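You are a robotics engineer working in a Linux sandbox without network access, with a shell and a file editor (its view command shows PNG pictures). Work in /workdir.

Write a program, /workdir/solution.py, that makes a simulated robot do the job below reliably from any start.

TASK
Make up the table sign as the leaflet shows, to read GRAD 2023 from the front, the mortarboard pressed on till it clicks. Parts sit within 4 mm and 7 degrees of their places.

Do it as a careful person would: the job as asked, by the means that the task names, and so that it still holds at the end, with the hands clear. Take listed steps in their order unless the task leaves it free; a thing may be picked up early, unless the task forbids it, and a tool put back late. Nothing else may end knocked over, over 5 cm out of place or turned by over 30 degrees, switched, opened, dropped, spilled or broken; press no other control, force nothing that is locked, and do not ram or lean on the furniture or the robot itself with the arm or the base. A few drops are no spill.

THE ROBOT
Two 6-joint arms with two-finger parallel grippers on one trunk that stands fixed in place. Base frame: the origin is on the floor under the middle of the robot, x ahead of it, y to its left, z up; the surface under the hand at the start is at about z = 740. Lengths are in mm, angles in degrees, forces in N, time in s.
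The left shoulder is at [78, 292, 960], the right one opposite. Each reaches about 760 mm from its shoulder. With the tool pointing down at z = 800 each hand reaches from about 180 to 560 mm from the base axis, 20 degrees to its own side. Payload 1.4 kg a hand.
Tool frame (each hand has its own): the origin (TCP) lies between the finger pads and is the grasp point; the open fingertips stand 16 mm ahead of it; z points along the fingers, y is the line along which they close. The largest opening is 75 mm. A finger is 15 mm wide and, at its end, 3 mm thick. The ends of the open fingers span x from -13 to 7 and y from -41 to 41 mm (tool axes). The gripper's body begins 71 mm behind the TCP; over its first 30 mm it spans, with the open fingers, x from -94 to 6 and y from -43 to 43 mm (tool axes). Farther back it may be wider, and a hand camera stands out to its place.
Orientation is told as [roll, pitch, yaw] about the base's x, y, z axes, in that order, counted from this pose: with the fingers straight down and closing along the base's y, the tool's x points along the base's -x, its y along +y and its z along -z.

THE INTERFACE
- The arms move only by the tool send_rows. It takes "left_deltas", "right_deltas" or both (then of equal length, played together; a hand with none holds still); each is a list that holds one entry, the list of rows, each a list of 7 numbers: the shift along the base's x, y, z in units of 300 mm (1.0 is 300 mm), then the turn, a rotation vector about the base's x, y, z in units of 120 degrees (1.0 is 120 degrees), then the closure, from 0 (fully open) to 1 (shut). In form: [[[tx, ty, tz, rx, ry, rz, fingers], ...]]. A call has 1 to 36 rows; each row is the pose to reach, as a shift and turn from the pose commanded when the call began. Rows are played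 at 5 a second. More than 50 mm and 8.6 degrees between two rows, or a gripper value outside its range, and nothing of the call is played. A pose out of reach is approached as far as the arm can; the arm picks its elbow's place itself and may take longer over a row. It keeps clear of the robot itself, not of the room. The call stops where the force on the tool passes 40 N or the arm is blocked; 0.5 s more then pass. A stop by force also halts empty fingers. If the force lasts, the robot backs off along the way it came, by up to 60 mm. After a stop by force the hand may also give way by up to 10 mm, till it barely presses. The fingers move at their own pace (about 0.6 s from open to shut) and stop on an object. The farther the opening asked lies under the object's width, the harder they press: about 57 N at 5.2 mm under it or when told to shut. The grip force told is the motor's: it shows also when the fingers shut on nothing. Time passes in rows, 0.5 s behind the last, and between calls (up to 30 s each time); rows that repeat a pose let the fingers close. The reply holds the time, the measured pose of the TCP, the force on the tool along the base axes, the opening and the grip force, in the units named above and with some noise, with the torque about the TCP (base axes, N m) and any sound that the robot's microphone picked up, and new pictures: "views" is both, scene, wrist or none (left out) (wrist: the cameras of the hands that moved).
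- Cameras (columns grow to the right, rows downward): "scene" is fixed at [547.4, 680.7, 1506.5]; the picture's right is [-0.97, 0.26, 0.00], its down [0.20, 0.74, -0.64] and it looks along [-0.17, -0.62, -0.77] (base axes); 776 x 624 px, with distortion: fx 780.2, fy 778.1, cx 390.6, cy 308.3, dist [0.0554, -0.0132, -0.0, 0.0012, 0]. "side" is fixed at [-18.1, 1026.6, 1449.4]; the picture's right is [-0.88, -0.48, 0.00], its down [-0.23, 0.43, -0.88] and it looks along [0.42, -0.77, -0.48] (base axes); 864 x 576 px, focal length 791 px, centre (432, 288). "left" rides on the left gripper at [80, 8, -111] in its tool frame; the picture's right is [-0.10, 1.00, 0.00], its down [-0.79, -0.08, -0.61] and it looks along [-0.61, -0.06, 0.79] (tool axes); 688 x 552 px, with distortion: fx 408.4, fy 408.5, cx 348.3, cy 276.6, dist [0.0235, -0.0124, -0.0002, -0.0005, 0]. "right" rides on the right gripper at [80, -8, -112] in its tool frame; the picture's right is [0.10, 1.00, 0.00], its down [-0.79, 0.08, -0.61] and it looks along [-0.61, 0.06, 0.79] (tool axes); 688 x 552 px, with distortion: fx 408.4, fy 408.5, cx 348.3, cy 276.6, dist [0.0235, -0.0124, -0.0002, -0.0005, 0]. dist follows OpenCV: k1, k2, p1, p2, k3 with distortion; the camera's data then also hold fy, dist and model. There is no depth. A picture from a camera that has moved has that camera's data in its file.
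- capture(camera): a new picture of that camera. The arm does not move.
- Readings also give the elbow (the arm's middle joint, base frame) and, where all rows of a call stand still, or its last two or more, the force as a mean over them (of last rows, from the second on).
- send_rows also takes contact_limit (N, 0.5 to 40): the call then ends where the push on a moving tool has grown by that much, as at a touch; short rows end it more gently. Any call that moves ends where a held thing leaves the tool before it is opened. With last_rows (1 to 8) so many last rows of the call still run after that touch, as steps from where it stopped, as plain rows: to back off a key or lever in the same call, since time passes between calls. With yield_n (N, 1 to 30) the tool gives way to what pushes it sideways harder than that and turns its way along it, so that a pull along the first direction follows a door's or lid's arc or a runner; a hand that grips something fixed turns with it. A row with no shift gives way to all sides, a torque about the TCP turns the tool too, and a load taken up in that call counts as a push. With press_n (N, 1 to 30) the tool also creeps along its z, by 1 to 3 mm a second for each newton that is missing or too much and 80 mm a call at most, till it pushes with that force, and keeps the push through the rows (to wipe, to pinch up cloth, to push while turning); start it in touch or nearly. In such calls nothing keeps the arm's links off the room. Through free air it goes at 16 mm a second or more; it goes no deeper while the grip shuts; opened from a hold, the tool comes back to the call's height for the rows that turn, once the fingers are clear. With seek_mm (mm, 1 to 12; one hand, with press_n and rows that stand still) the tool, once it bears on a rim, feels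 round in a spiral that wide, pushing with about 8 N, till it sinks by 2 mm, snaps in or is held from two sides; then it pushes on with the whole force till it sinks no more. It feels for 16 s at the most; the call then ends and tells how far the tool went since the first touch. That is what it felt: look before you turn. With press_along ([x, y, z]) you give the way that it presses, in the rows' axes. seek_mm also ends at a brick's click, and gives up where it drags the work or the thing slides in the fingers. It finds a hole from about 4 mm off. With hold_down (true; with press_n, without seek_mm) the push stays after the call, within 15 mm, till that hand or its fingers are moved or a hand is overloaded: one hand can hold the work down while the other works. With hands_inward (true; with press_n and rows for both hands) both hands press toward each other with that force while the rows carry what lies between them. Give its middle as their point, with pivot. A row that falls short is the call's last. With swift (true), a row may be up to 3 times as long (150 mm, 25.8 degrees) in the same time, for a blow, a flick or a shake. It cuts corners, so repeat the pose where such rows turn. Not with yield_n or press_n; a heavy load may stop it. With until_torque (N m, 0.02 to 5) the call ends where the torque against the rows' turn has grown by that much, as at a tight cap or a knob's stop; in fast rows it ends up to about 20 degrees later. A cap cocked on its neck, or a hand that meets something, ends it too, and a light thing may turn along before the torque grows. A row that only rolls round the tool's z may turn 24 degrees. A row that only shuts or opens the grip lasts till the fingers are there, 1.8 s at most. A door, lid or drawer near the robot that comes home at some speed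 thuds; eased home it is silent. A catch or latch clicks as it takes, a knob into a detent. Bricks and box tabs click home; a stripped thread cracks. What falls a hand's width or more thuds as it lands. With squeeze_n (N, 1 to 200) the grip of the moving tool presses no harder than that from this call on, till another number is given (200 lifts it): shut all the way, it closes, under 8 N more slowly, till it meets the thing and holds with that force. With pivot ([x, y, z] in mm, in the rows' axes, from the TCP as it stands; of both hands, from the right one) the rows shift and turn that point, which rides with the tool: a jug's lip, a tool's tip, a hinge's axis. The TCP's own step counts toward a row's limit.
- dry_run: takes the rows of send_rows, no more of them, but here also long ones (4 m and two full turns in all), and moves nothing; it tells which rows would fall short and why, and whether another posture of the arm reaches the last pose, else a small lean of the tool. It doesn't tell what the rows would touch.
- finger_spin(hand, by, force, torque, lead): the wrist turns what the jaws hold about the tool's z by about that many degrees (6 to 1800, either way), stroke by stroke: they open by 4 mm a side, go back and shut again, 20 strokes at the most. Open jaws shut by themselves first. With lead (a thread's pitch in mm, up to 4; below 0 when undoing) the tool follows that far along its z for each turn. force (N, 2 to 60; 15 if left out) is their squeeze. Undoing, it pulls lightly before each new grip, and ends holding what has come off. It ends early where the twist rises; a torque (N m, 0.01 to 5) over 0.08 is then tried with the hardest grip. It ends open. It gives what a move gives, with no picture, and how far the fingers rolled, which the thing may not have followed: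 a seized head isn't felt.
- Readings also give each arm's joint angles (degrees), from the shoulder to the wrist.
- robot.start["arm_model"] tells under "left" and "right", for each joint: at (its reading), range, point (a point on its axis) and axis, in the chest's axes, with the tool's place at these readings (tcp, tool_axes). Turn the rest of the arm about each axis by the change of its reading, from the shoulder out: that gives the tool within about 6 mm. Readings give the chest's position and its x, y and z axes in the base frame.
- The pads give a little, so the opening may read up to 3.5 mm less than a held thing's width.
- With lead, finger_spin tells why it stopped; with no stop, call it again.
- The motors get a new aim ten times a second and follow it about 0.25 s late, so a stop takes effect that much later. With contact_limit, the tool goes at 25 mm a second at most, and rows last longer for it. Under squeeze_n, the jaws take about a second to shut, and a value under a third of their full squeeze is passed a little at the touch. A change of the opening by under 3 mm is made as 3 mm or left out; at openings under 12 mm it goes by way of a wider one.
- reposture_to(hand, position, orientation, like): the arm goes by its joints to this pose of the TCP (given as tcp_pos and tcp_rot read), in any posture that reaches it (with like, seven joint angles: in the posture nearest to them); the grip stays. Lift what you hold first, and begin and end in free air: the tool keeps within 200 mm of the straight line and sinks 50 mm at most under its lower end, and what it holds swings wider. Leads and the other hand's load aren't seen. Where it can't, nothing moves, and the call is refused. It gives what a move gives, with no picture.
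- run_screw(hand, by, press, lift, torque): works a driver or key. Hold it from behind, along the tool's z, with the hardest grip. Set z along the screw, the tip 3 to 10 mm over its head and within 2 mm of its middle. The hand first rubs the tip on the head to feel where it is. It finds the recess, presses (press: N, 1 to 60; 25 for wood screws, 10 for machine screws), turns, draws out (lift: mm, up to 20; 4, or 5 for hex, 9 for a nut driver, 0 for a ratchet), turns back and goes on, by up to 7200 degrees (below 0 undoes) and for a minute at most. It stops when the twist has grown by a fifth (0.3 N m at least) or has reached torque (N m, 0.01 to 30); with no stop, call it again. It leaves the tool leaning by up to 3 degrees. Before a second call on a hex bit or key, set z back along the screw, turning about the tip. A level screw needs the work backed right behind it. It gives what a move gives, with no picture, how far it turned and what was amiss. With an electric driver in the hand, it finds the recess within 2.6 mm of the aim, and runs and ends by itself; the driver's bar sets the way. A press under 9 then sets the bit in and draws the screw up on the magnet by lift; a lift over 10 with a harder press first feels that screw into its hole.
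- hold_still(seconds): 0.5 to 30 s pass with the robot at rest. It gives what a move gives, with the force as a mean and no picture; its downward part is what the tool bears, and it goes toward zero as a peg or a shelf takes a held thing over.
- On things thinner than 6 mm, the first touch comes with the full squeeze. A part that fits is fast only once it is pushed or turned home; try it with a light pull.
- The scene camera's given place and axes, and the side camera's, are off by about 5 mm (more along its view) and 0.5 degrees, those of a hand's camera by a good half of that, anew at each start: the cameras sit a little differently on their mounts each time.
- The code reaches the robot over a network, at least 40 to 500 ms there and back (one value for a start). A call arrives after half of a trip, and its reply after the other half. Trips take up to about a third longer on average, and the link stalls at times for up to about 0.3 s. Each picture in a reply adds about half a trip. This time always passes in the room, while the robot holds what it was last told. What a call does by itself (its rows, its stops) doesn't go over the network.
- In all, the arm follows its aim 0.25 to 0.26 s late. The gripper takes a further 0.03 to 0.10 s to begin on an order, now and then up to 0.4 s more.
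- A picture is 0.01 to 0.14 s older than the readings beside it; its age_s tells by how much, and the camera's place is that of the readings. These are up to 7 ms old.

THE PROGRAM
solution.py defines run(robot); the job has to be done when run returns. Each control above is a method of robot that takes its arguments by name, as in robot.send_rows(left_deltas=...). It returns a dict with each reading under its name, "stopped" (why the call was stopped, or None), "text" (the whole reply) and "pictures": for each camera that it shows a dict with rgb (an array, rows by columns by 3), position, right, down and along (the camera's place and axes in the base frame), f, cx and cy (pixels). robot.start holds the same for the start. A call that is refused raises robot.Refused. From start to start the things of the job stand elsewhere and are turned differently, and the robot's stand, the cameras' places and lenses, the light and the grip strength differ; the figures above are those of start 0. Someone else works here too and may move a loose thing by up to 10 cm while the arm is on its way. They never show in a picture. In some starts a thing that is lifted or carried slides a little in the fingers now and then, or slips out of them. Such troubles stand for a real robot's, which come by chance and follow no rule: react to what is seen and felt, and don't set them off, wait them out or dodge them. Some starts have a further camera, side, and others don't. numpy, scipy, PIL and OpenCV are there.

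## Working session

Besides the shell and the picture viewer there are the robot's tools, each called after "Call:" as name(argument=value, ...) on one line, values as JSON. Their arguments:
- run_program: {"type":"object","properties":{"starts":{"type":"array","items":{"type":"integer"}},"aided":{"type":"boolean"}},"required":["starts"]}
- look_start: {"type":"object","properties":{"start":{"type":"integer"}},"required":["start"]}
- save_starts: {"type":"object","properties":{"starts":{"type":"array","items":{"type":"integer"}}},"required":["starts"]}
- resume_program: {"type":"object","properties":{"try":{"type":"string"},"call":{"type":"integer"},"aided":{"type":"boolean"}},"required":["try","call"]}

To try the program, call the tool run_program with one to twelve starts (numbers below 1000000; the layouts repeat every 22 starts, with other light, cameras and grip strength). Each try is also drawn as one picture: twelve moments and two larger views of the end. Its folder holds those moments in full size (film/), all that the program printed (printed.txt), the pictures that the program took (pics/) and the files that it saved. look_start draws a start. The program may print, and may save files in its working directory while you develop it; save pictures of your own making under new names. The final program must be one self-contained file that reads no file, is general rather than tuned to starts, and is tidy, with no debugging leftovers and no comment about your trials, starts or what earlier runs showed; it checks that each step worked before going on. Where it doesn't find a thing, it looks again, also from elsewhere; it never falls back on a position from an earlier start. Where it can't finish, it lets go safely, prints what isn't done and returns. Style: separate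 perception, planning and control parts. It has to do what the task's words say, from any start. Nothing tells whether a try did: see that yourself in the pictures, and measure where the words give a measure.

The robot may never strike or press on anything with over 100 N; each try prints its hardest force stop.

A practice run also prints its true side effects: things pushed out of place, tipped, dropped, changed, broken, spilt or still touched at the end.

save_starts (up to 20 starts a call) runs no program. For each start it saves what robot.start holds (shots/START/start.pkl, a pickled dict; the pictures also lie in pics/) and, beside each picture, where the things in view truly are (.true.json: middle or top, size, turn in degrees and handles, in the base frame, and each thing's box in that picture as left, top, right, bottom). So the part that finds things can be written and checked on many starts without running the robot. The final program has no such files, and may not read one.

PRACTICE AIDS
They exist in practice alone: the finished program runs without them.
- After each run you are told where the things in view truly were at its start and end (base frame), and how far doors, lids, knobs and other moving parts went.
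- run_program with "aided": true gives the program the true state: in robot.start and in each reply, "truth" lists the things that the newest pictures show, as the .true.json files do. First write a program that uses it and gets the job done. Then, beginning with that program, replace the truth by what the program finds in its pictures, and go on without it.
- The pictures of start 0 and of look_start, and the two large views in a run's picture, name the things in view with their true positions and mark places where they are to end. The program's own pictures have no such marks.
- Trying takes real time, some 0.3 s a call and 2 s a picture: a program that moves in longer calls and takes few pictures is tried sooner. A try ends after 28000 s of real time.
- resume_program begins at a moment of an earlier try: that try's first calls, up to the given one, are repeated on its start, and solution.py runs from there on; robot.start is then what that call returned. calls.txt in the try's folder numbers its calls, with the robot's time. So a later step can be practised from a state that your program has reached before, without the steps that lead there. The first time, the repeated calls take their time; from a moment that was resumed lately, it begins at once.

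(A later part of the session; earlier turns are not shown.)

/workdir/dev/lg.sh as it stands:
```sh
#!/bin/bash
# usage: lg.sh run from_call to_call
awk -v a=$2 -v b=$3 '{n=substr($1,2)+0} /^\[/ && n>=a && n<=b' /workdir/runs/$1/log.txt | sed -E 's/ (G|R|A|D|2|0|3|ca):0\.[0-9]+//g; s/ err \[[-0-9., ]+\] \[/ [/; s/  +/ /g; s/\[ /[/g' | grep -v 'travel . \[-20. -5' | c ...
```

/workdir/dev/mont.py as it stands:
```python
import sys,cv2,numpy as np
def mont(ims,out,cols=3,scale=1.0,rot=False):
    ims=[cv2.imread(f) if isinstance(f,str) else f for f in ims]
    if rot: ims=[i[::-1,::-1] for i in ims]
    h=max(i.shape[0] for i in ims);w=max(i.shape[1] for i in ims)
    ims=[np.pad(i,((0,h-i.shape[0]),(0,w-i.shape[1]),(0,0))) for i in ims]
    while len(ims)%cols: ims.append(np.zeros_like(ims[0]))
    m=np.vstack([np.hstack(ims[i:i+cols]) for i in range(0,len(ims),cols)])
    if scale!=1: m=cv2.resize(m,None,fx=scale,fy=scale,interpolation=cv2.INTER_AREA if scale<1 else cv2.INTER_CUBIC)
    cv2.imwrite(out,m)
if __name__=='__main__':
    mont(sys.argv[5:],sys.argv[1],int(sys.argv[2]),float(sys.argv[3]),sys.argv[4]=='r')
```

View /tmp/m.png

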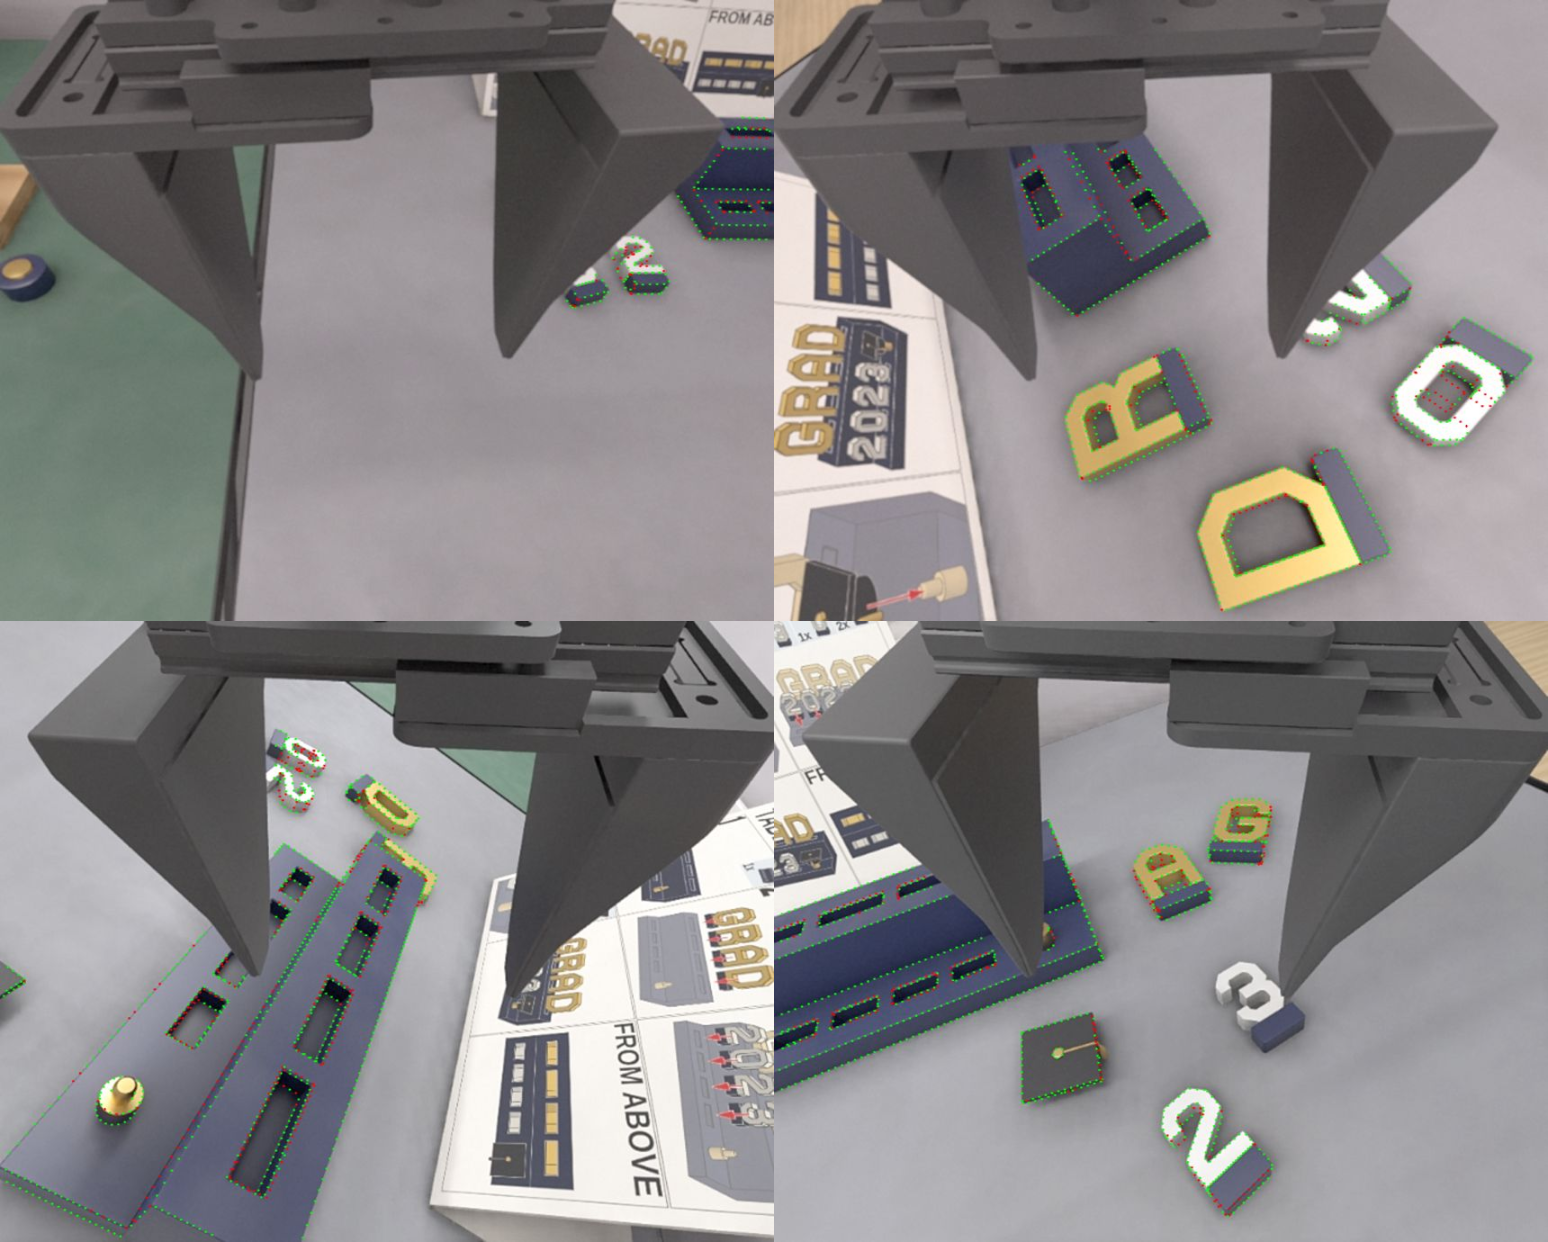

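```bash
cd /workdir && dev/lg.sh 030_start223 66 112 170; echo ...; dev/lg.sh 030_start223 158 185 170
```

```text
[66 147] glide r 3.7 err [0.7 0.1 0.5 0.1 -0.1 0. ] F [1.7 -1.9 -0.6] w 75.0
[67 149] grip r 52.0 51.1 True moved [-0.9 0.1 -0.8 0.1 0.1 0.1]
[68 151] glide r 55.0 err [-1.8 0.6 -1.8 0.2 0.4 -0.1] F [-0.5 -0.3 -1.5] w 51.1
[69 151] pic 26 right G*:0.65 Gheld[-1.2 0.2 1.4 0.4 -0.1 0.5] 0.3s
[69 151] HAND_OVER G y[-6, 0, 71]z[-0.64, -0.0, -0.77]c-1o30 m45
[70 155] !! send_rows stopped in row 9 (right hand): the held thing left the tool; the commanded pose is now the measured one ['stopped in row 9 (right hand): the held th
[70 155] PRINT Trouble: the G slipped from the right hand
[70 155] SURVEY
[73 161] pic 27 scene pl:0.73 ('NEW', ['G']) 1.2s
[74 161] pic 28 left 0.2s
[75 161] pic 29 right pl:0.75 0.3s
[75 161] COME_DOWN G right x[0, -5, 8]z[0.0, 0.64, 0.77]c-1o74 m94
[76 169] travel r [-19. 47. 88. 2. 58. -31.] [611.4 -416.4 815. ]
[77 169] pic 30 scene pl:0.67 0.3s
[78 169] pic 31 right G*:0.67 G[648.3 -398.2 748. ]@-68 0.2s
[78 169] confirm G True
[79 174] glide r 37.3 err [1.2 0.5 0.1 0.1 -0.3 0.3] F [0.5 -0.3 1.3] w 74.1
[80 174] pic 32 right | MISS G[648.4 -398.2 748. ]@-68 0.2s
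[81 177] glide r 55.0 err [-0.1 0.4 -2.8 0.1 -0.1 0.1] F [0.8 -0.4 -0.8] w 74.1
[81 177] PRINT Trouble: the G isn't where it was
[81 177] SURVEY
[83 181] pic 33 scene pl:0.74 0.3s
[84 181] pic 34 left 0.1s
[85 181] pic 35 right pl:0.75 0.3s
[85 181] COME_DOWN G right x[0, -5, 8]z[0.0, 0.64, 0.77]c-1o74 m103
[86 189] travel r [-19. 47. 88. 2. 58. -31.] [607.6 -417. 815.1]
[87 189] pic 36 scene pl:0.66 0.3s
[88 189] pic 37 right G*:0.66 G[648.4 -398.3 748. ]@-68 0.2s
[88 189] confirm G True
[89 194] glide r 37.6 err [-0.5 1.1 -3.3 0.2 0.4 0.1] F [-0.9 -0.3 2. ] w 74.1
[90 194] pic 38 right | MISS G[648.4 -398.3 748. ]@-68 0.2s
[91 197] glide r 55.0 err [0.1 1.4 -3.6 0.4 0.4 0.2] F [-0.1 0.3 -0.8] w 74.1
[91 197] PRINT Trouble: the G isn't where it was
[91 197] START_AFRESH
[92 201] SURVEY
[93 201] pic 39 scene ('NEW', ['G', 'R', 'A', '2', '3', 'cap']) 8.4s
[94 201] pic 40 left ('NEW', ['0', '2']) 2.3s
[95 201] pic 41 right 0.9s
[95 201] GLANCE left 
[97 220] travel l [34. 28. 94. 39. 95. -78.] [474. 88. 903.]
[98 220] pic 42 left 1.6s
[99 220] pic 43 scene ('NEW', ['D']) 1.5s
[100 230] GLANCE right 
[101 235] travel r [53. 26. 99. 40. 114. -74.] [394.9 -36.5 903.7]
[102 235] pic 44 right 0.8s
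[103 235] pic 45 scene ('NEW', ['plinth']) 1.1s
[104 243] GLANCE left 
[105 248] travel l [51. 15. 91. 53. 98. -44.] [343.1 14.6 985.4]
[106 248] pic 46 left pl:0.76 0.3s
[107 248] pic 47 scene pl:0.76 0.3s
[108 254] GLANCE right 
[109 258] travel r [36. 12. 94. 54. 92. -38.] [379.4 -111.3 976.5]
[110 258] pic 48 right pl:0.68 0.3s
[111 258] pic 49 scene pl:0.70 0.4s
[112 264] COME_DOWN G right x[0, -5, 8]z[0.0, 0.77, 0.64]c-1o74 m102
...
[158 356] pic 67 left 0.2s
[159 356] pic 68 right pl:0.78 0.2s
[159 356] COME_DOWN R right x[0, -5, 8]z[0.0, 0.64, 0.77]c-1o74 m94
[160 366] travel r [31. 62. 61. 6. 94. 3.] [627.2 23.1 815.5]
[161 366] pic 69 scene pl:0.66 0.3s
[162 366] pic 70 right R*:0.62 R[661.8 41.6 747.7]@-66 0.2s
[162 366] confirm R True
[163 370] glide r 38.4 err [0.6 1.8 0.2 0. -0.4 -0.2] F [-0.3 -0.2 0.9] w 74.1
[164 370] pic 71 right | MISS R[661.8 41.6 747.7]@-66 0.1s
[165 372] glide r 55.0 err [-0.1 0.5 -0.9 -0.1 0.1 0.3] F [2. 0.4 -2.4] w 74.1
[165 372] PRINT Trouble: the R isn't where it was
[165 372] SURVEY
[167 378] pic 72 scene pl:0.74 0.3s
[168 378] pic 73 left 0.2s
[169 378] pic 74 right pl:0.81 0.3s
[169 378] COME_DOWN R right x[0, -5, 8]z[0.0, 0.64, 0.77]c-1o74 m94
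[170 388] travel r [31. 62. 61. 6. 94. 3.] [624. 23.7 812.8]
[171 388] pic 75 scene pl:0.66 0.3s
[172 388] pic 76 right R*:0.66 R[662. 41.5 747.7]@-66 0.3s
[172 388] confirm R False
[172 388] PRINT Trouble: the R isn't where it was
[172 388] SURVEY
[174 396] pic 77 scene pl:0.74 0.7s
[175 396] pic 78 left ('NEW', ['R']) 0.5s
[176 396] pic 79 right pl:0.80 0.3s
[176 396] COME_DOWN R right x[0, -5, 8]z[0.0, 0.64, 0.77]c-1o74 m90
[177 406] travel r [31. 62. 61. 6. 93. 3.] [622.9 23.7 816.3]
[178 406] pic 80 scene pl:0.67 0.3s
[179 406] pic 81 right R*:0.61 R[661.7 41.5 747.8]@-66 0.2s
[179 406] confirm R True
[180 410] glide r 38.6 err [-1.2 0.1 -1.1 0.2 0.3 -0.2] F [1.4 0.4 1.3] w 74.1
[181 410] pic 82 right | MISS R[661.7 41.5 747.8]@-66 0.2s
[182 413] glide r 55.0 err [0.2 0.2 -1.6 0. -0.2 0.2] F [-0.5 -0.3 -1.7] w 74.1
[182 413] PRINT Trouble: the R isn't where it was
[182 413] START_AFRESH
[183 419] SURVEY
[184 419] pic 83 scene 0.8s
[185 419] pic 84 left 0.0s
```

```bash
cd /workdir && d=runs/030_start223; python3 dev/mont.py /tmp/m.png 2 0.9 n $d/o031_right.jpg $d/o032_right.jpg $d/o070_right.jpg $d/o071_right.jpg
```

```text
(no output)
```

View /tmp/m.png

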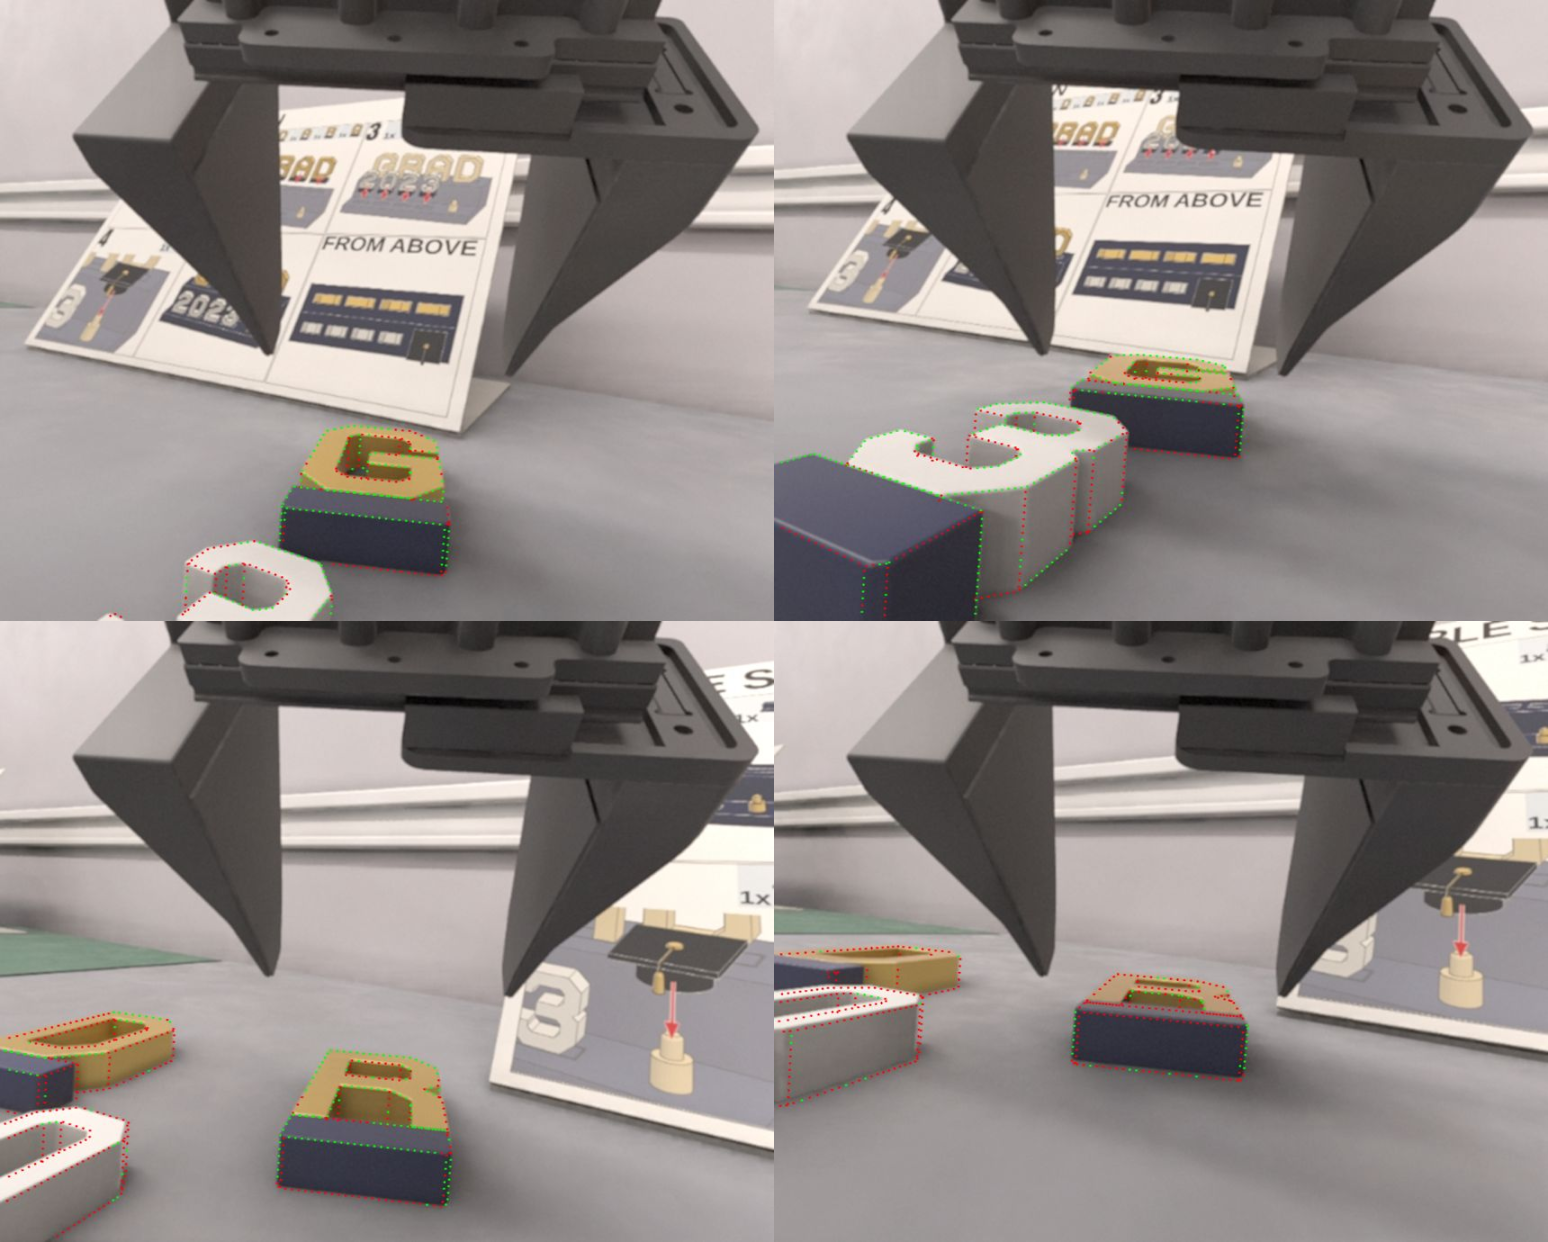

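```bash
cd /workdir; wc -l src/*.py; cat src/e_world.py
```

```text
   179 src/a_geometry.py
   240 src/b_shapes.py
   202 src/c_robot.py
   301 src/d_vision.py
   620 src/e_world.py
   223 src/f_space.py
   441 src/g_plans.py
   222 src/h_control.py
   421 src/i_job.py
  2849 total


# ======================================================================================
# Perception: where everything is
# ======================================================================================

# Standard deviations of a pose's step: shifts along x, y, z and turns about them.
ON_TABLE = (20, 20, 0.15, 0.1, 0.1, 20)
NUDGED = (2, 2, 0.01, 0.01, 0.01, 2)
ANY_WAY = (5, 5, 5, 6, 6, 6)
IN_SEAT = (0.3, 0.2, 1.5, 1, 1, 1)
IN_HAND = (2, 0.4, 2, 0.8, 3, 0.8)
WANDER = (0.7, 0.7, 0.7, 0.18, 0.18, 0.18)
FIT_FLOOR = (0.08, 0.08, 0.25, 0.08, 0.08, 0.05)

TABLE_AREA = ((130, -690), (820, 690))
GOOD_FIT, CLEAR_FIT, SURE_FIT, GOOD_LIKENESS = 0.55, 0.62, 0.85, 0.6
VAGUE, SURPRISING = 7.0, 30.0

Match = collections.namedtuple("Match", "likeness kind pose")


def variances(deviations):
    return np.diag(np.square(deviations, dtype=float))


class Frame:
    """A camera or a thing: a pose that is known against a parent, or against the base."""

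    def __init__(self, parent=None, local=None):
        self.parent, self.local = parent, local

    @property
    def pose(self):
        return self.local if self.parent is None else self.parent.pose @ self.local


class Thing(Frame):
    def __init__(self, kind):
        super().__init__()
        self.kind, self.shape = kind, shape_of(kind)
        self.colour = {"plinth": NAVY, "cap": BLACK}.get(kind, GOLD if kind.isalpha() else WHITE)
        self.handled = False
        # The cameras that have seen it where it lies with their best scores, and how often in a row
        # it has been missed.
        self.witnesses, self.misses = {}, 0

    def note(self, camera, score):
        self.witnesses[camera], self.misses = max(score, self.witnesses.get(camera, 0)), 0

    @property
    def best_score(self):
        return max(self.witnesses.values(), default=1.0) if self.known else 0.0

    @property
    def in_hand(self):
        return isinstance(self.parent, Arm)

    @property
    def known(self):
        return self.local is not None and (self.parent is None or self.in_hand or self.parent.known)

    @property
    def middle(self):
        return apply(self.pose, self.shape.centre)


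class Estimator:
    """A Kalman filter over poses and over the arms' errors, six numbers to a block."""

    def __init__(self):
        self.blocks = {}
        self.covariance = np.zeros((0, 0))

    def add(self, owner, name, deviations):
        size = len(self.covariance)
        self.blocks[owner, name] = slice(size, size + 6)
        self.covariance = np.pad(self.covariance, (0, 6))
        self.loosen(owner, name, variances(deviations))

    def loosen(self, owner, name, covariance, keep=1.0):
        """Keeps that share of what is known of a block, and adds to its uncertainty."""
        block = self.blocks[owner, name]
        self.covariance[block] *= keep
        self.covariance[:, block] *= keep
        self.covariance[block, block] += covariance

    def save(self):
        return self.covariance.copy(), {key: getattr(*key) for key in self.blocks}

    def restore(self, saved):
        covariance, values = saved
        self.covariance = covariance.copy()
        for key, value in values.items():
            setattr(*key, value)

    def jacobian(self, frame):
        """How a frame's pose in the base depends on the blocks."""
        J = np.zeros((6, len(self.covariance)))
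        if isinstance(frame, Arm):
            joints = tool_jacobian(frame.hand, frame.q)
            J[:, self.blocks[frame, "offsets"]] = joints
            J[:, self.blocks[frame, "flex"]] = joints * gravity_levers(frame.hand, frame.q)
            J[:, self.blocks[frame, "base"]] = lever(frame.read[:3, 3] - frame.base[:3, 3])
            J[:, self.blocks[frame, "wander"]] = np.eye(6)
        elif frame.parent is None:
            J[:, self.blocks[frame, "local"]] = np.eye(6)
        else:
            parent = frame.parent.pose
            J = lever(parent[:3, :3] @ frame.local[:3, 3]) @ self.jacobian(frame.parent)
            J[:, self.blocks[frame, "local"]] = in_axes(parent)
        return J

    def relative(self, frame, viewer):
        """A frame's pose in the viewer's frame, and how that depends on the blocks."""
        seen, eye = frame.pose, viewer.pose
        J = self.jacobian(frame) - lever(seen[:3, 3] - eye[:3, 3]) @ self.jacobian(viewer)
        return inverse(eye) @ seen, in_axes(eye).T @ J

    def predict(self, frame, viewer):
        T, J = self.relative(frame, viewer)
        return T, J @ self.covariance @ J.T + 1e-6 * np.eye(6)

    @staticmethod
    def _softened(fit):
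        soften = np.linalg.inv(np.eye(6) + fit.information @ variances(FIT_FLOOR))
        return soften @ fit.information, soften @ fit.gradient

    def surprise(self, frame, viewer, fit):
        """The squared Mahalanobis distance between a fit and what was expected."""
        T, expected = self.predict(frame, viewer)
        H, gradient = self._softened(fit)
        pull = H @ difference(fit.pose, T) + gradient
        return pull @ np.linalg.solve(H @ expected @ H + H + 1e-4 * np.eye(6), pull)

    def absorb(self, frame, viewer, fit):
        H, gradient = self._softened(fit)
        total = np.zeros(len(self.covariance))
        for _ in range(2):
            T, J = self.relative(frame, viewer)
            spread = self.covariance @ J.T
            gain = spread @ np.linalg.inv(np.eye(6) + H @ J @ spread)
            step = gain @ (H @ (difference(fit.pose, T) + J @ total) + gradient) - total
            total += step
            for (owner, name), block in self.blocks.items():
                value = getattr(owner, name)
                if value is not None and step[block].any():
                    setattr(owner, name,
                            nudged(value, step[block]) if value.ndim == 2 else value + step[block])
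        self.covariance -= gain @ H @ spread.T
        self.covariance = (self.covariance + self.covariance.T) / 2


class World:
    """The arms, cameras and things, kept up to date from readings and pictures."""

    def __init__(self, start):
        self.random = np.random.default_rng(0)
        self.filter = Estimator()
        self.arms = {hand: Arm(hand) for hand in HANDS}
        for arm in self.arms.values():
            arm.take(start)
            self.filter.add(arm, "offsets", (1.0, 0.8, 0.8, 1.8, 1.8, 1.8))
            self.filter.add(arm, "flex", (0.01, 0.1, 0.1, 0.2, 0.25, 0.1))
            self.filter.add(arm, "base", (5, 5, 4, 0.5, 0.5, 0.5))
            self.filter.add(arm, "wander", WANDER)
        self.plinth = Thing("plinth")
        self.parts = [Thing(kind) for kind in KINDS]
        self.things = [self.plinth] + self.parts
        for thing in self.things:
            self.filter.add(thing, "local", ON_TABLE)
        self.leaflet = Thing("leaflet")
        self.cameras = {}
        for name in CAMERAS:
            self._add_camera(Picture(name, start["pictures"][name]))
        self.prior = self.filter.save()

    def start_afresh(self):
        """Forgets the errors of arms and cameras, and the places of the things on the table."""
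        seated = [(part, part.local) for part in self.parts if part.parent is self.plinth]
        self.filter.restore(self.prior)
        for part, local in seated:
            self.put(part, self.plinth, local, IN_SEAT)

    def _add_camera(self, picture):
        arm = self.arms.get(picture.camera)
        camera = self.cameras[picture.camera] = Frame(arm, picture.eye)
        if arm is None:
            self.filter.add(camera, "local", (7, 7, 7, 0.5, 0.5, 0.5))
            return
        camera.local = inverse(arm.read) @ picture.eye
        self.filter.add(camera, "local", (3.5, 2.5, 3.5, 0.25, 0.25, 0.25))
        fit = fit_fingers(picture, arm.opening, *self.filter.predict(arm, camera), self.random)
        if fit.score > GOOD_FIT:
            self.filter.absorb(arm, camera, fit)

    def take(self, reply):
        """Takes in the readings. What was learnt of an arm's small errors fades as it moves."""
        for arm in self.arms.values():
            before = arm.q
            arm.take(reply)
            keep = np.exp(-abs(arm.q - before).max() / 25 - 0.01)
            arm.wander = arm.wander * keep
            self.filter.loosen(arm, "wander", (1 - keep ** 2) * variances(WANDER), keep)
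            part = self.held(arm.hand)
            if part is not None:
                self.filter.loosen(part, "local", 0.01 * self._stir(part))

    def put(self, thing, parent, local, deviations):
        """Gives a thing a new pose; the deviations are in its parent's axes."""
        thing.parent, thing.local = parent, local
        thing.witnesses, thing.misses = {}, 0
        self.filter.loosen(thing, "local", variances(deviations), keep=0.0)

    def lose(self, thing):
        thing.parent = thing.local = None

    def attach(self, part, hand, grasp):
        """A hand has shut on a part, which squares it and centres it between the pads."""
        local = inverse(self.arms[hand].pose) @ part.pose
        local = turn(np.cross(local[:3, :3] @ grasp[:3, 1], Y) / RAD) @ local
        local = shift(y=-(local @ grasp)[1, 3]) @ local
        self.put(part, self.arms[hand], local, IN_HAND)
        part.handled = True

    def held(self, hand):
        return next((part for part in self.parts if part.parent is self.arms[hand]), None)

    def occupant(self, step):
        """The part that sits in the seat of a step as it should, or None."""
        kind, seat = SEATS[step]
        middle = shift(*shape_of(kind).centre)
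        return next((part for part in self.parts if part.kind == kind and part.parent is self.plinth
                     and is_near(part.local @ middle, seat @ middle, 3.2, 6.0)), None)

    def whole(self, kind):
        """The shape by which a kind of thing is recognised: the plinth's has what sits in it."""
        if kind != "plinth":
            return shape_of(kind)
        return sign_shape(tuple(step for step in range(len(SEATS)) if self.occupant(step)))

    def bodies(self, without=()):
        """The shapes and poses of the things whose place is known."""
        return [(thing.shape, thing.pose) for thing in self.things + [self.leaflet]
                if thing.known and thing not in without]

    # ----- Following things from picture to picture

    def develop(self, camera, data):
        picture = Picture(camera, data)
        picture.eye = self.cameras[camera].pose
        if camera in HANDS:
            tool = inverse(self.cameras[camera].local)
            picture.hide([apply(tool, points)
                          for points in gripper_screens(camera, self.arms[camera].opening)])
        return picture

    def _screens(self, picture, without=()):
        """What may hide things from the camera, in its frame."""
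        bodies = self.bodies(without) + [body for hand, arm in self.arms.items()
                                         if hand != picture.camera for body in arm.bodies()]
        back = inverse(self.cameras[picture.camera].pose)
        return [(shape, back @ T) for shape, T in bodies]

    def _in_view(self, picture, thing):
        """Points of a thing that are in plain view, and their share of the side that it shows."""
        T = inverse(self.cameras[picture.camera].pose) @ thing.pose
        points, normals = (part[::len(part) // 150] for part in thing.shape.surface)
        points = apply(T, points)
        points = points[((normals @ T[:3, :3].T) * points).sum(1) < 0]
        shown = points[picture.shows(points)]
        shown = shown[~hidden(shown, self._screens(picture, [thing]), 1.0)]
        return shown, len(shown) / max(len(points), 1)

    def share_in_view(self, picture, thing):
        return self._in_view(picture, thing)[1]

    def observe(self, picture, first=()):
        """Brings the world up to date with a picture, and tells how well each thing in it fits."""
        self._take_bearings(picture)
        scores = {}
        seated = [self.occupant(step) for step in range(len(SEATS))]
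        others = [thing for thing in self.things if thing.known and thing not in [*seated, *first]]
        # Things in full view go first: a piece of a thing is easily taken for another piece.
        others.sort(key=lambda thing: (self.share_in_view(picture, thing) < 0.8,
                                       self._vagueness(picture, thing)))
        for thing in [*first, *others]:
            share = self.share_in_view(picture, thing) if thing.known else 0
            least = 0.12 if thing in first or thing is self.plinth else 0.5
            if share < least or (thing in others and self._vagueness(picture, thing) > VAGUE):
                continue
            score = self._refit(picture, thing, persist=thing in first)
            if score:
                scores[thing] = score
                thing.note(picture.camera, score)
                if thing.kind == "cap":
                    self._find_tassel(picture, thing)
            elif (share > 0.6 and thing not in seated and thing.parent in (None, *scores)
                  and picture.camera in (*HANDS, *thing.witnesses)
                  and self._is_gone(picture, thing)):
                thing.misses += 1
                if thing in first or thing.misses > 1:
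                    self.lose(thing)
        for part in seated if picture.camera in HANDS and scores.get(self.plinth, 0) > 0.7 else ():
            if part is not None and self._lacks_paint(picture, part):
                self.lose(part)
        self.search(picture)
        return scores

    def _take_bearings(self, picture):
        """While a camera's pose is vague, one thing is easily taken for another. Each is fitted
        in turn, and the fit is kept that the rest of the picture bears out best."""
        things = [thing for thing in self.things if thing.known and not thing.in_hand]
        shares = {thing: self.share_in_view(picture, thing) for thing in things
                  if thing.parent is None and self._vagueness(picture, thing) > VAGUE}
        before = best = self.filter.save()
        most = 0.0
        for anchor in sorted(shares, key=shares.get, reverse=True):
            score = shares[anchor] > 0.4 and self._refit(picture, anchor, False)
            if score:
                votes = [-1 if self._is_gone(picture, thing) else 1 for thing in things
                         if thing is not anchor and self.share_in_view(picture, thing) > 0.6]
                support = sum(votes) + 4 * (score - 0.68)
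                if support > most:
                    most, best = support, self.filter.save()
                self.filter.restore(before)
                if len(votes) > 1 and min(votes) > 0:
                    break
        self.filter.restore(best)
< truncated lines 341-360 >
...arent)]
        patch = Patch(picture, apply(back @ thing.pose, shape.centre), shape.radius + within,
                      shape.grain, back[:3, 2], self._screens(picture, own))
        likeness, found = patch.match(shape, back @ thing.pose)
        return likeness, found - patch.centre, patch.axes[:, :2]

    def _is_gone(self, picture, thing):
        likeness, offset, _ = self._look_for(picture, thing, 10)
        return likeness < GOOD_LIKENESS - 0.1 or np.linalg.norm(offset) > 12

    def _narrowed(self, picture, thing, T, covariance):
        """A vague pose and its covariance, once the thing's look is matched in the picture."""
        likeness, offset, axes = self._look_for(picture, thing, 45)
        if likeness < GOOD_LIKENESS:
            return T, covariance
        H = axes.T @ lever(T[:3, :3] @ thing.shape.centre)[:3]
        noise = thing.shape.grain ** 2 * np.eye(2)
        gain = covariance @ H.T @ np.linalg.inv(H @ covariance @ H.T + noise)
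        return nudged(T, gain @ axes.T @ offset), covariance - gain @ H @ covariance

    def _find_tassel(self, picture, cap):
        """Turns the square cap by quarters till its cord lies where the picture shows it."""
        T = inverse(self.cameras[picture.camera].pose) @ cap.pose
        cord = lattice((-1.5, -25, BOARD_TOP + 0.5), (1.5, -9, BOARD_TOP + 0.5), 0.75)
        cords = apply(T @ rot_z([0, 90, 180, 270]), cord)
        points = cords.reshape(-1, 3)
        shown = picture.shows(points) & ~hidden(points, self._screens(picture, [cap]), 1.0)
        yellow = picture.tones_at(cords, 0.5)[..., 1] * shown.reshape(4, -1)
        yellow = np.percentile(yellow, 80, axis=1)
        if T[:3, 2] @ T[:3, 3] < 0 and yellow.max() > np.sort(yellow)[-2] + 0.2:
            cap.local = cap.local @ rot_z(90 * yellow.argmax())

    def _stir(self, thing):
        """How a thing may have been nudged or have slid, in its parent's axes."""
        if thing.parent is self.plinth:
            return variances((0.8, 0.3, 2.5, 1.2, 2.5, 0.8))
        if thing.parent is not None:
            return variances((2.5, 0.2, 2.5, 0.5, 5, 0.5))
        return variances(NUDGED if lies_flat(thing) else ANY_WAY)

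    def _refit(self, picture, thing, persist):
        """Fits a thing near its pose, farther off only if need be, and gives the fit's score."""
        camera = self.cameras[picture.camera]
        screens = self._screens(picture, [thing])
        T, covariance = self.filter.predict(thing, camera)
        if self._vagueness(picture, thing) > VAGUE:
            T, covariance = self._narrowed(picture, thing, T, covariance)
        axes = in_axes(inverse(camera.pose) @ (thing.parent.pose if thing.parent else np.eye(4)))
        stir = self._stir(thing)
        best = None
        for widen in (0.05,) if is_edge_on(thing, T) else (0.1, 1, 4, 9) if persist else (0.1, 1):
            loose = covariance + widen * axes @ stir @ axes.T
            fit = fit_shape(picture, thing.shape, T, loose, screens, self.random)
            if fit is None:
                break
            if is_edge_on(thing, T) or is_edge_on(thing, fit.pose):
                if self.filter.surprise(thing, camera, fit) > SURPRISING:
                    continue
                fit = fit._replace(score=fit.weakest)
            if best is None or fit.score > best.score + 0.07:
                best = fit
            if best.score > 0.72:
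                break
        if best is None or best.score < GOOD_FIT:
            return 0.0
        for _ in range(3):
            if self.filter.surprise(thing, camera, best) < SURPRISING:
                break
            self.filter.loosen(thing, "local", stir)
            stir = 4 * stir
        self.filter.absorb(thing, camera, best)
        return best.score

    # ----- Searching for things

    def search(self, picture):
        """Looks in the seats and all over the table for the things whose place isn't known."""
        for step, (kind, seat) in enumerate(SEATS):
            part = next((part for part in self.parts if part.kind == kind and part.handled
                         and part.local is None), None)
            if part is not None and self.plinth.known and self.occupant(step) is None:
                self.put(part, self.plinth, seat, IN_SEAT)
                if (self.share_in_view(picture, part) < 0.4
                        or self._refit(picture, part, False) < 0.65):
                    self.lose(part)
        for colour in (NAVY, GOLD, WHITE, BLACK):
            # While the plinth is lost, the parts that sit in it would be taken for loose ones.
            if colour != NAVY and any(part.parent and not part.known for part in self.parts):
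                break
            group = [thing for thing in self.things if thing.colour == colour]
            for spot in self._spots(picture, colour) if any(t.local is None for t in group) else ():
                wanted = [thing for thing in group if thing.local is None]
                if not wanted or any(shape.distance(apply(inverse(T), spot[None]))[0] < 5
                                     for shape, T in self.bodies()):
                    continue
                kind, fit, flat = self.identify(picture, spot, group, wanted)
                # One more of a kind than there is means that another thing was taken for it.
                rivals = [thing for thing in group if thing.kind == kind and thing.parent is None
                          and (not thing.known or fit.score > thing.best_score + 0.08)]
                if rivals:
                    self._enter(picture, min(rivals, key=lambda one: one.best_score), fit, flat)

    def confirm(self, picture, thing):
        """Whether a close picture bears out what a thing is and how it lies; puts it right."""
        group = [one for one in self.things if one.colour == thing.colour]
        kind, fit, flat = self.identify(picture, thing.middle, group, [thing], without=[thing])
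        if kind == thing.kind:
            found = self.cameras[picture.camera].pose @ fit.pose
            if any(is_near(T, thing.pose, 6, 10) for T in found @ thing.shape.symmetries):
                return True
        self.lose(thing)
        loose = [one for one in group if one.kind == kind and one.parent is None]
        if loose:
            self._enter(picture, min(loose, key=lambda one: one.known), fit, flat)
        return False

    def _enter(self, picture, thing, fit, flat):
        """Gives a thing the pose of a fit, face up where it looks the same either way."""
        camera = self.cameras[picture.camera]
        fit = fit._replace(pose=min(fit.pose @ thing.shape.symmetries,
                                    key=lambda T: (camera.pose @ T)[2, 1]))
        T = camera.pose @ fit.pose
        if flat:
            self.put(thing, None, laid_flat(thing.shape, T), ON_TABLE)
        else:
            self.put(thing, None, T, (20, 20, 8, 15, 15, 20))
        self.filter.absorb(thing, camera, fit)
        thing.note(picture.camera, fit.score)
        if thing.kind == "cap":
            self._find_tassel(picture, thing)

    def _spots(self, picture, colour):
        """Places on the table where the picture shows unexplained patches of a colour."""
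        eye = self.cameras[picture.camera].pose
        step = 6
        xs, ys = (np.arange(low, high, step) for low, high in zip(*TABLE_AREA))
        table = np.stack(np.meshgrid(xs, ys, [TABLE_Z + 1], indexing="ij"), -1)[:, :, 0]
        points = apply(inverse(eye), table)
        shown = picture.shows(points)
        free = shown.copy()
        free[free] = ~hidden(points[free], self._screens(picture), 3.0)
        bright, yellow = np.moveaxis(picture.tones_at(points, 3.0), -1, 0)
        plain = free & (abs(bright) < 0.5) & (abs(yellow) < 0.2)
        bright = bright - (ndimage.gaussian_filter(bright * plain, 10)
                           / (ndimage.gaussian_filter(1.0 * plain, 10) + 0.01))
        likely, width, least, height = {
            NAVY: ((yellow < -0.22) & (bright < -0.3), 7, 0.3, 50),
            GOLD: (yellow > 0.4, 3, 0.2, 12),
            WHITE: ((bright > 0.2) & (abs(yellow) < 0.3), 2.5, 0.1, 15),
            BLACK: ((bright < -0.5) & (abs(yellow) < 0.22), 3, 0.4, 18)}[colour]
        density = ndimage.gaussian_filter(1.0 * (likely & free), width)
        density += self.random.uniform(0, 1e-4, density.shape)
        peaks = (density == ndimage.maximum_filter(density, int(3 * width))) & (density > least)
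        # A patch that runs out of the area is likely to be furniture or floor, and comes last.
        patches = ndimage.label(likely & shown)[0]
        outer = np.isin(patches, np.r_[patches[[0, -1]].ravel(), patches[:, [0, -1]].ravel()])
        rank = ndimage.maximum_filter(outer & likely & shown, int(2 * width)) - density
        spots = table[peaks][np.argsort(rank[peaks])]
        spots += (eye[:3, 3] - spots) * height / (eye[2, 3] - TABLE_Z)
        return spots[:14]

    def identify(self, picture, spot, group, wanted, without=()):
        """Which kind of the group lies at a spot, with its fit and whether it lies flat."""
        screens = self._screens(picture, without)
        handled = {thing.kind for thing in wanted if thing.handled}
        patch, matches = self._match_round(picture, spot, group, handled, screens)
        # A large thing's middle may lie far from the spot, where it looks otherwise.
        middle = apply(matches[0].pose, self.whole(matches[0].kind).centre)
        if np.linalg.norm(middle - spot) > 40 and matches[0].likeness > GOOD_LIKENESS / 2:
            patch, matches = self._match_round(picture, middle, group, handled, screens)
        best = (0, None, None, False)
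        for likeness, kind, T in matches[:4]:
            if likeness < max(GOOD_LIKENESS - 0.15, matches[0].likeness - 0.12):
                break
            shape = self.whole(kind)
            for flat in (True, False) if kind in handled else (True,):
                fit = self._fit_new(picture, shape, T, flat, screens)
                if fit is None or fit.score < GOOD_FIT:
                    continue
                likeness = patch.match(shape, fit.pose)[0]
                merit = likeness + 0.5 * fit.score - 0.05 * (not flat)
                if likeness > GOOD_LIKENESS and merit > best[0]:
                    best = (merit, kind, fit, flat)
        return best[1:]

    def _match_round(self, picture, spot, group, handled, screens):
        """The patch round a spot, and the resting poses of a group's kinds most like it."""
        eye = self.cameras[picture.camera].pose
        back, first = inverse(eye), self.whole(group[0].kind)
        patch = Patch(picture, apply(back, spot), 1.6 * first.radius, first.grain, back[:3, 2],
                      screens)
        matches = []
        for kind in dict.fromkeys(thing.kind for thing in group):
            shape = self.whole(kind)
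            for rest in shape.rests if kind in handled else shape.rests[:1]:
                tried = [(*patch.match(shape, back @ turned), turned)
                         for turned in rot_z(np.arange(0, 360, 12)) @ rest]
                for likeness, middle, turned in sorted(tried, key=lambda match: -match[0])[:2]:
                    ray = eye[:3, :3] @ middle
                    height = apply(shape.resting(turned), shape.centre)[2]
                    middle = eye[:3, 3] + ray * (height - eye[2, 3]) / ray[2]
                    matches.append(Match(likeness, kind, shape.resting(turned, *middle[:2])))
        return patch, sorted(matches, key=lambda match: -match.likeness)

    def _fit_new(self, picture, shape, T, flat, screens):
        camera = self.cameras[picture.camera]
        eye = camera.pose
        middle = apply(T, shape.centre)
        J = lever(middle - eye[:3, 3]) @ self.filter.jacobian(camera)
        # The match has fixed the middle on a ray: what the camera's error leaves open is the
        # depth along that ray and the lean.
        error = J @ self.filter.covariance @ J.T
        ray = unit(middle - eye[:3, 3])
        slide = np.diag([0.0, 0, 0, 1, 1, 0])
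        slide[:3, 2] = ray / ray[2]
        reach = 1.5 * shape.grain
        covariance = slide @ error @ slide.T + variances(
            (reach, reach, 0.2, 0.2, 0.2, 5) if flat else (reach, reach, 6, 12, 12, 6))
        axes = in_axes(eye).T @ lever(T[:3, 3] - middle)
        return fit_shape(picture, shape, inverse(eye) @ T, axes @ covariance @ axes.T, screens,
                         self.random)

    def find_leaflet(self, pictures):
        """Places the leaflet where the pictures look most like its print, if they do clearly."""
        def likeness(places, grain):
            sheet = lattice((-204, 6), (204, 291), 1.6 * grain)
            ink = sum(dark * np.clip(box_distance(sheet, low, high) / grain - 0.5, -1, 0)
                      for low, high, dark in PRINT)
            T = rot_z(places[:, 2]) @ rot_y(30)
            T[:, :3, 3] = np.c_[places[:, :2], np.full(len(places), TABLE_Z)]
            total = np.zeros(len(places))
            for picture in pictures:
                points = apply(inverse(picture.eye) @ T, np.c_[np.zeros(len(sheet)), sheet])
                shown = picture.shows(points)
                count = shown.sum(1, keepdims=True) + 1e-6
                a, b = (shown * (tone - (shown * tone).sum(1, keepdims=True) / count)
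                        for tone in (ink, picture.tones_at(points, grain / 2)[..., 0]))
                alike = (a * b).sum(1) / np.sqrt((a * a).sum(1) * (b * b).sum(1) + 10)
                total += np.sqrt(shown.mean(1)) * alike * abs(alike)
            return total

        places = lattice((560, -320, -24), (800, 320, 24), 16)
        for grain in (16, 10, 7):
            merit = likeness(places, grain)
            best = places[np.argsort(-merit)[:8]]
            around = lattice((-1, -1, -1), (1, 1, 1), 0.5) * (0.6, 0.6, 0.45) * grain
            places = (best[:, None] + around).reshape(-1, 3)
        if merit.max() > 0.5:
            self.leaflet.local = shift(*best[0, :2], TABLE_Z) @ rot_z(best[0, 2])


def is_edge_on(thing, T):
    """Seen edge on, a character fits wrong poses as well as its own, so it may not jump."""
    return thing.shape.is_plate and abs(unit(apply(T, thing.shape.centre)) @ T[:3, 1]) < 0.3


def nearest_rest(shape, T):
    """The way of resting that a pose is nearest to, and the angle from it."""
    cosines = [rest[2, :3] @ T[2, :3] for rest in shape.rests]
    return shape.rests[np.argmax(cosines)], np.arccos(min(max(cosines), 1.0)) / RAD


def laid_flat(shape, T):
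    """The resting pose on the table that is nearest to a pose."""
    rest, _ = nearest_rest(shape, T)
    spin = T[:3, :3] @ rest[:3, :3].T
    angle = heading((spin[0, 0] + spin[1, 1], spin[1, 0] - spin[0, 1]))
    return shape.resting(rot_z(angle) @ rest, *apply(T, shape.centre)[:2])


def lies_flat(thing):
    return is_near(thing.pose, laid_flat(thing.shape, thing.pose), 2, 2)
```

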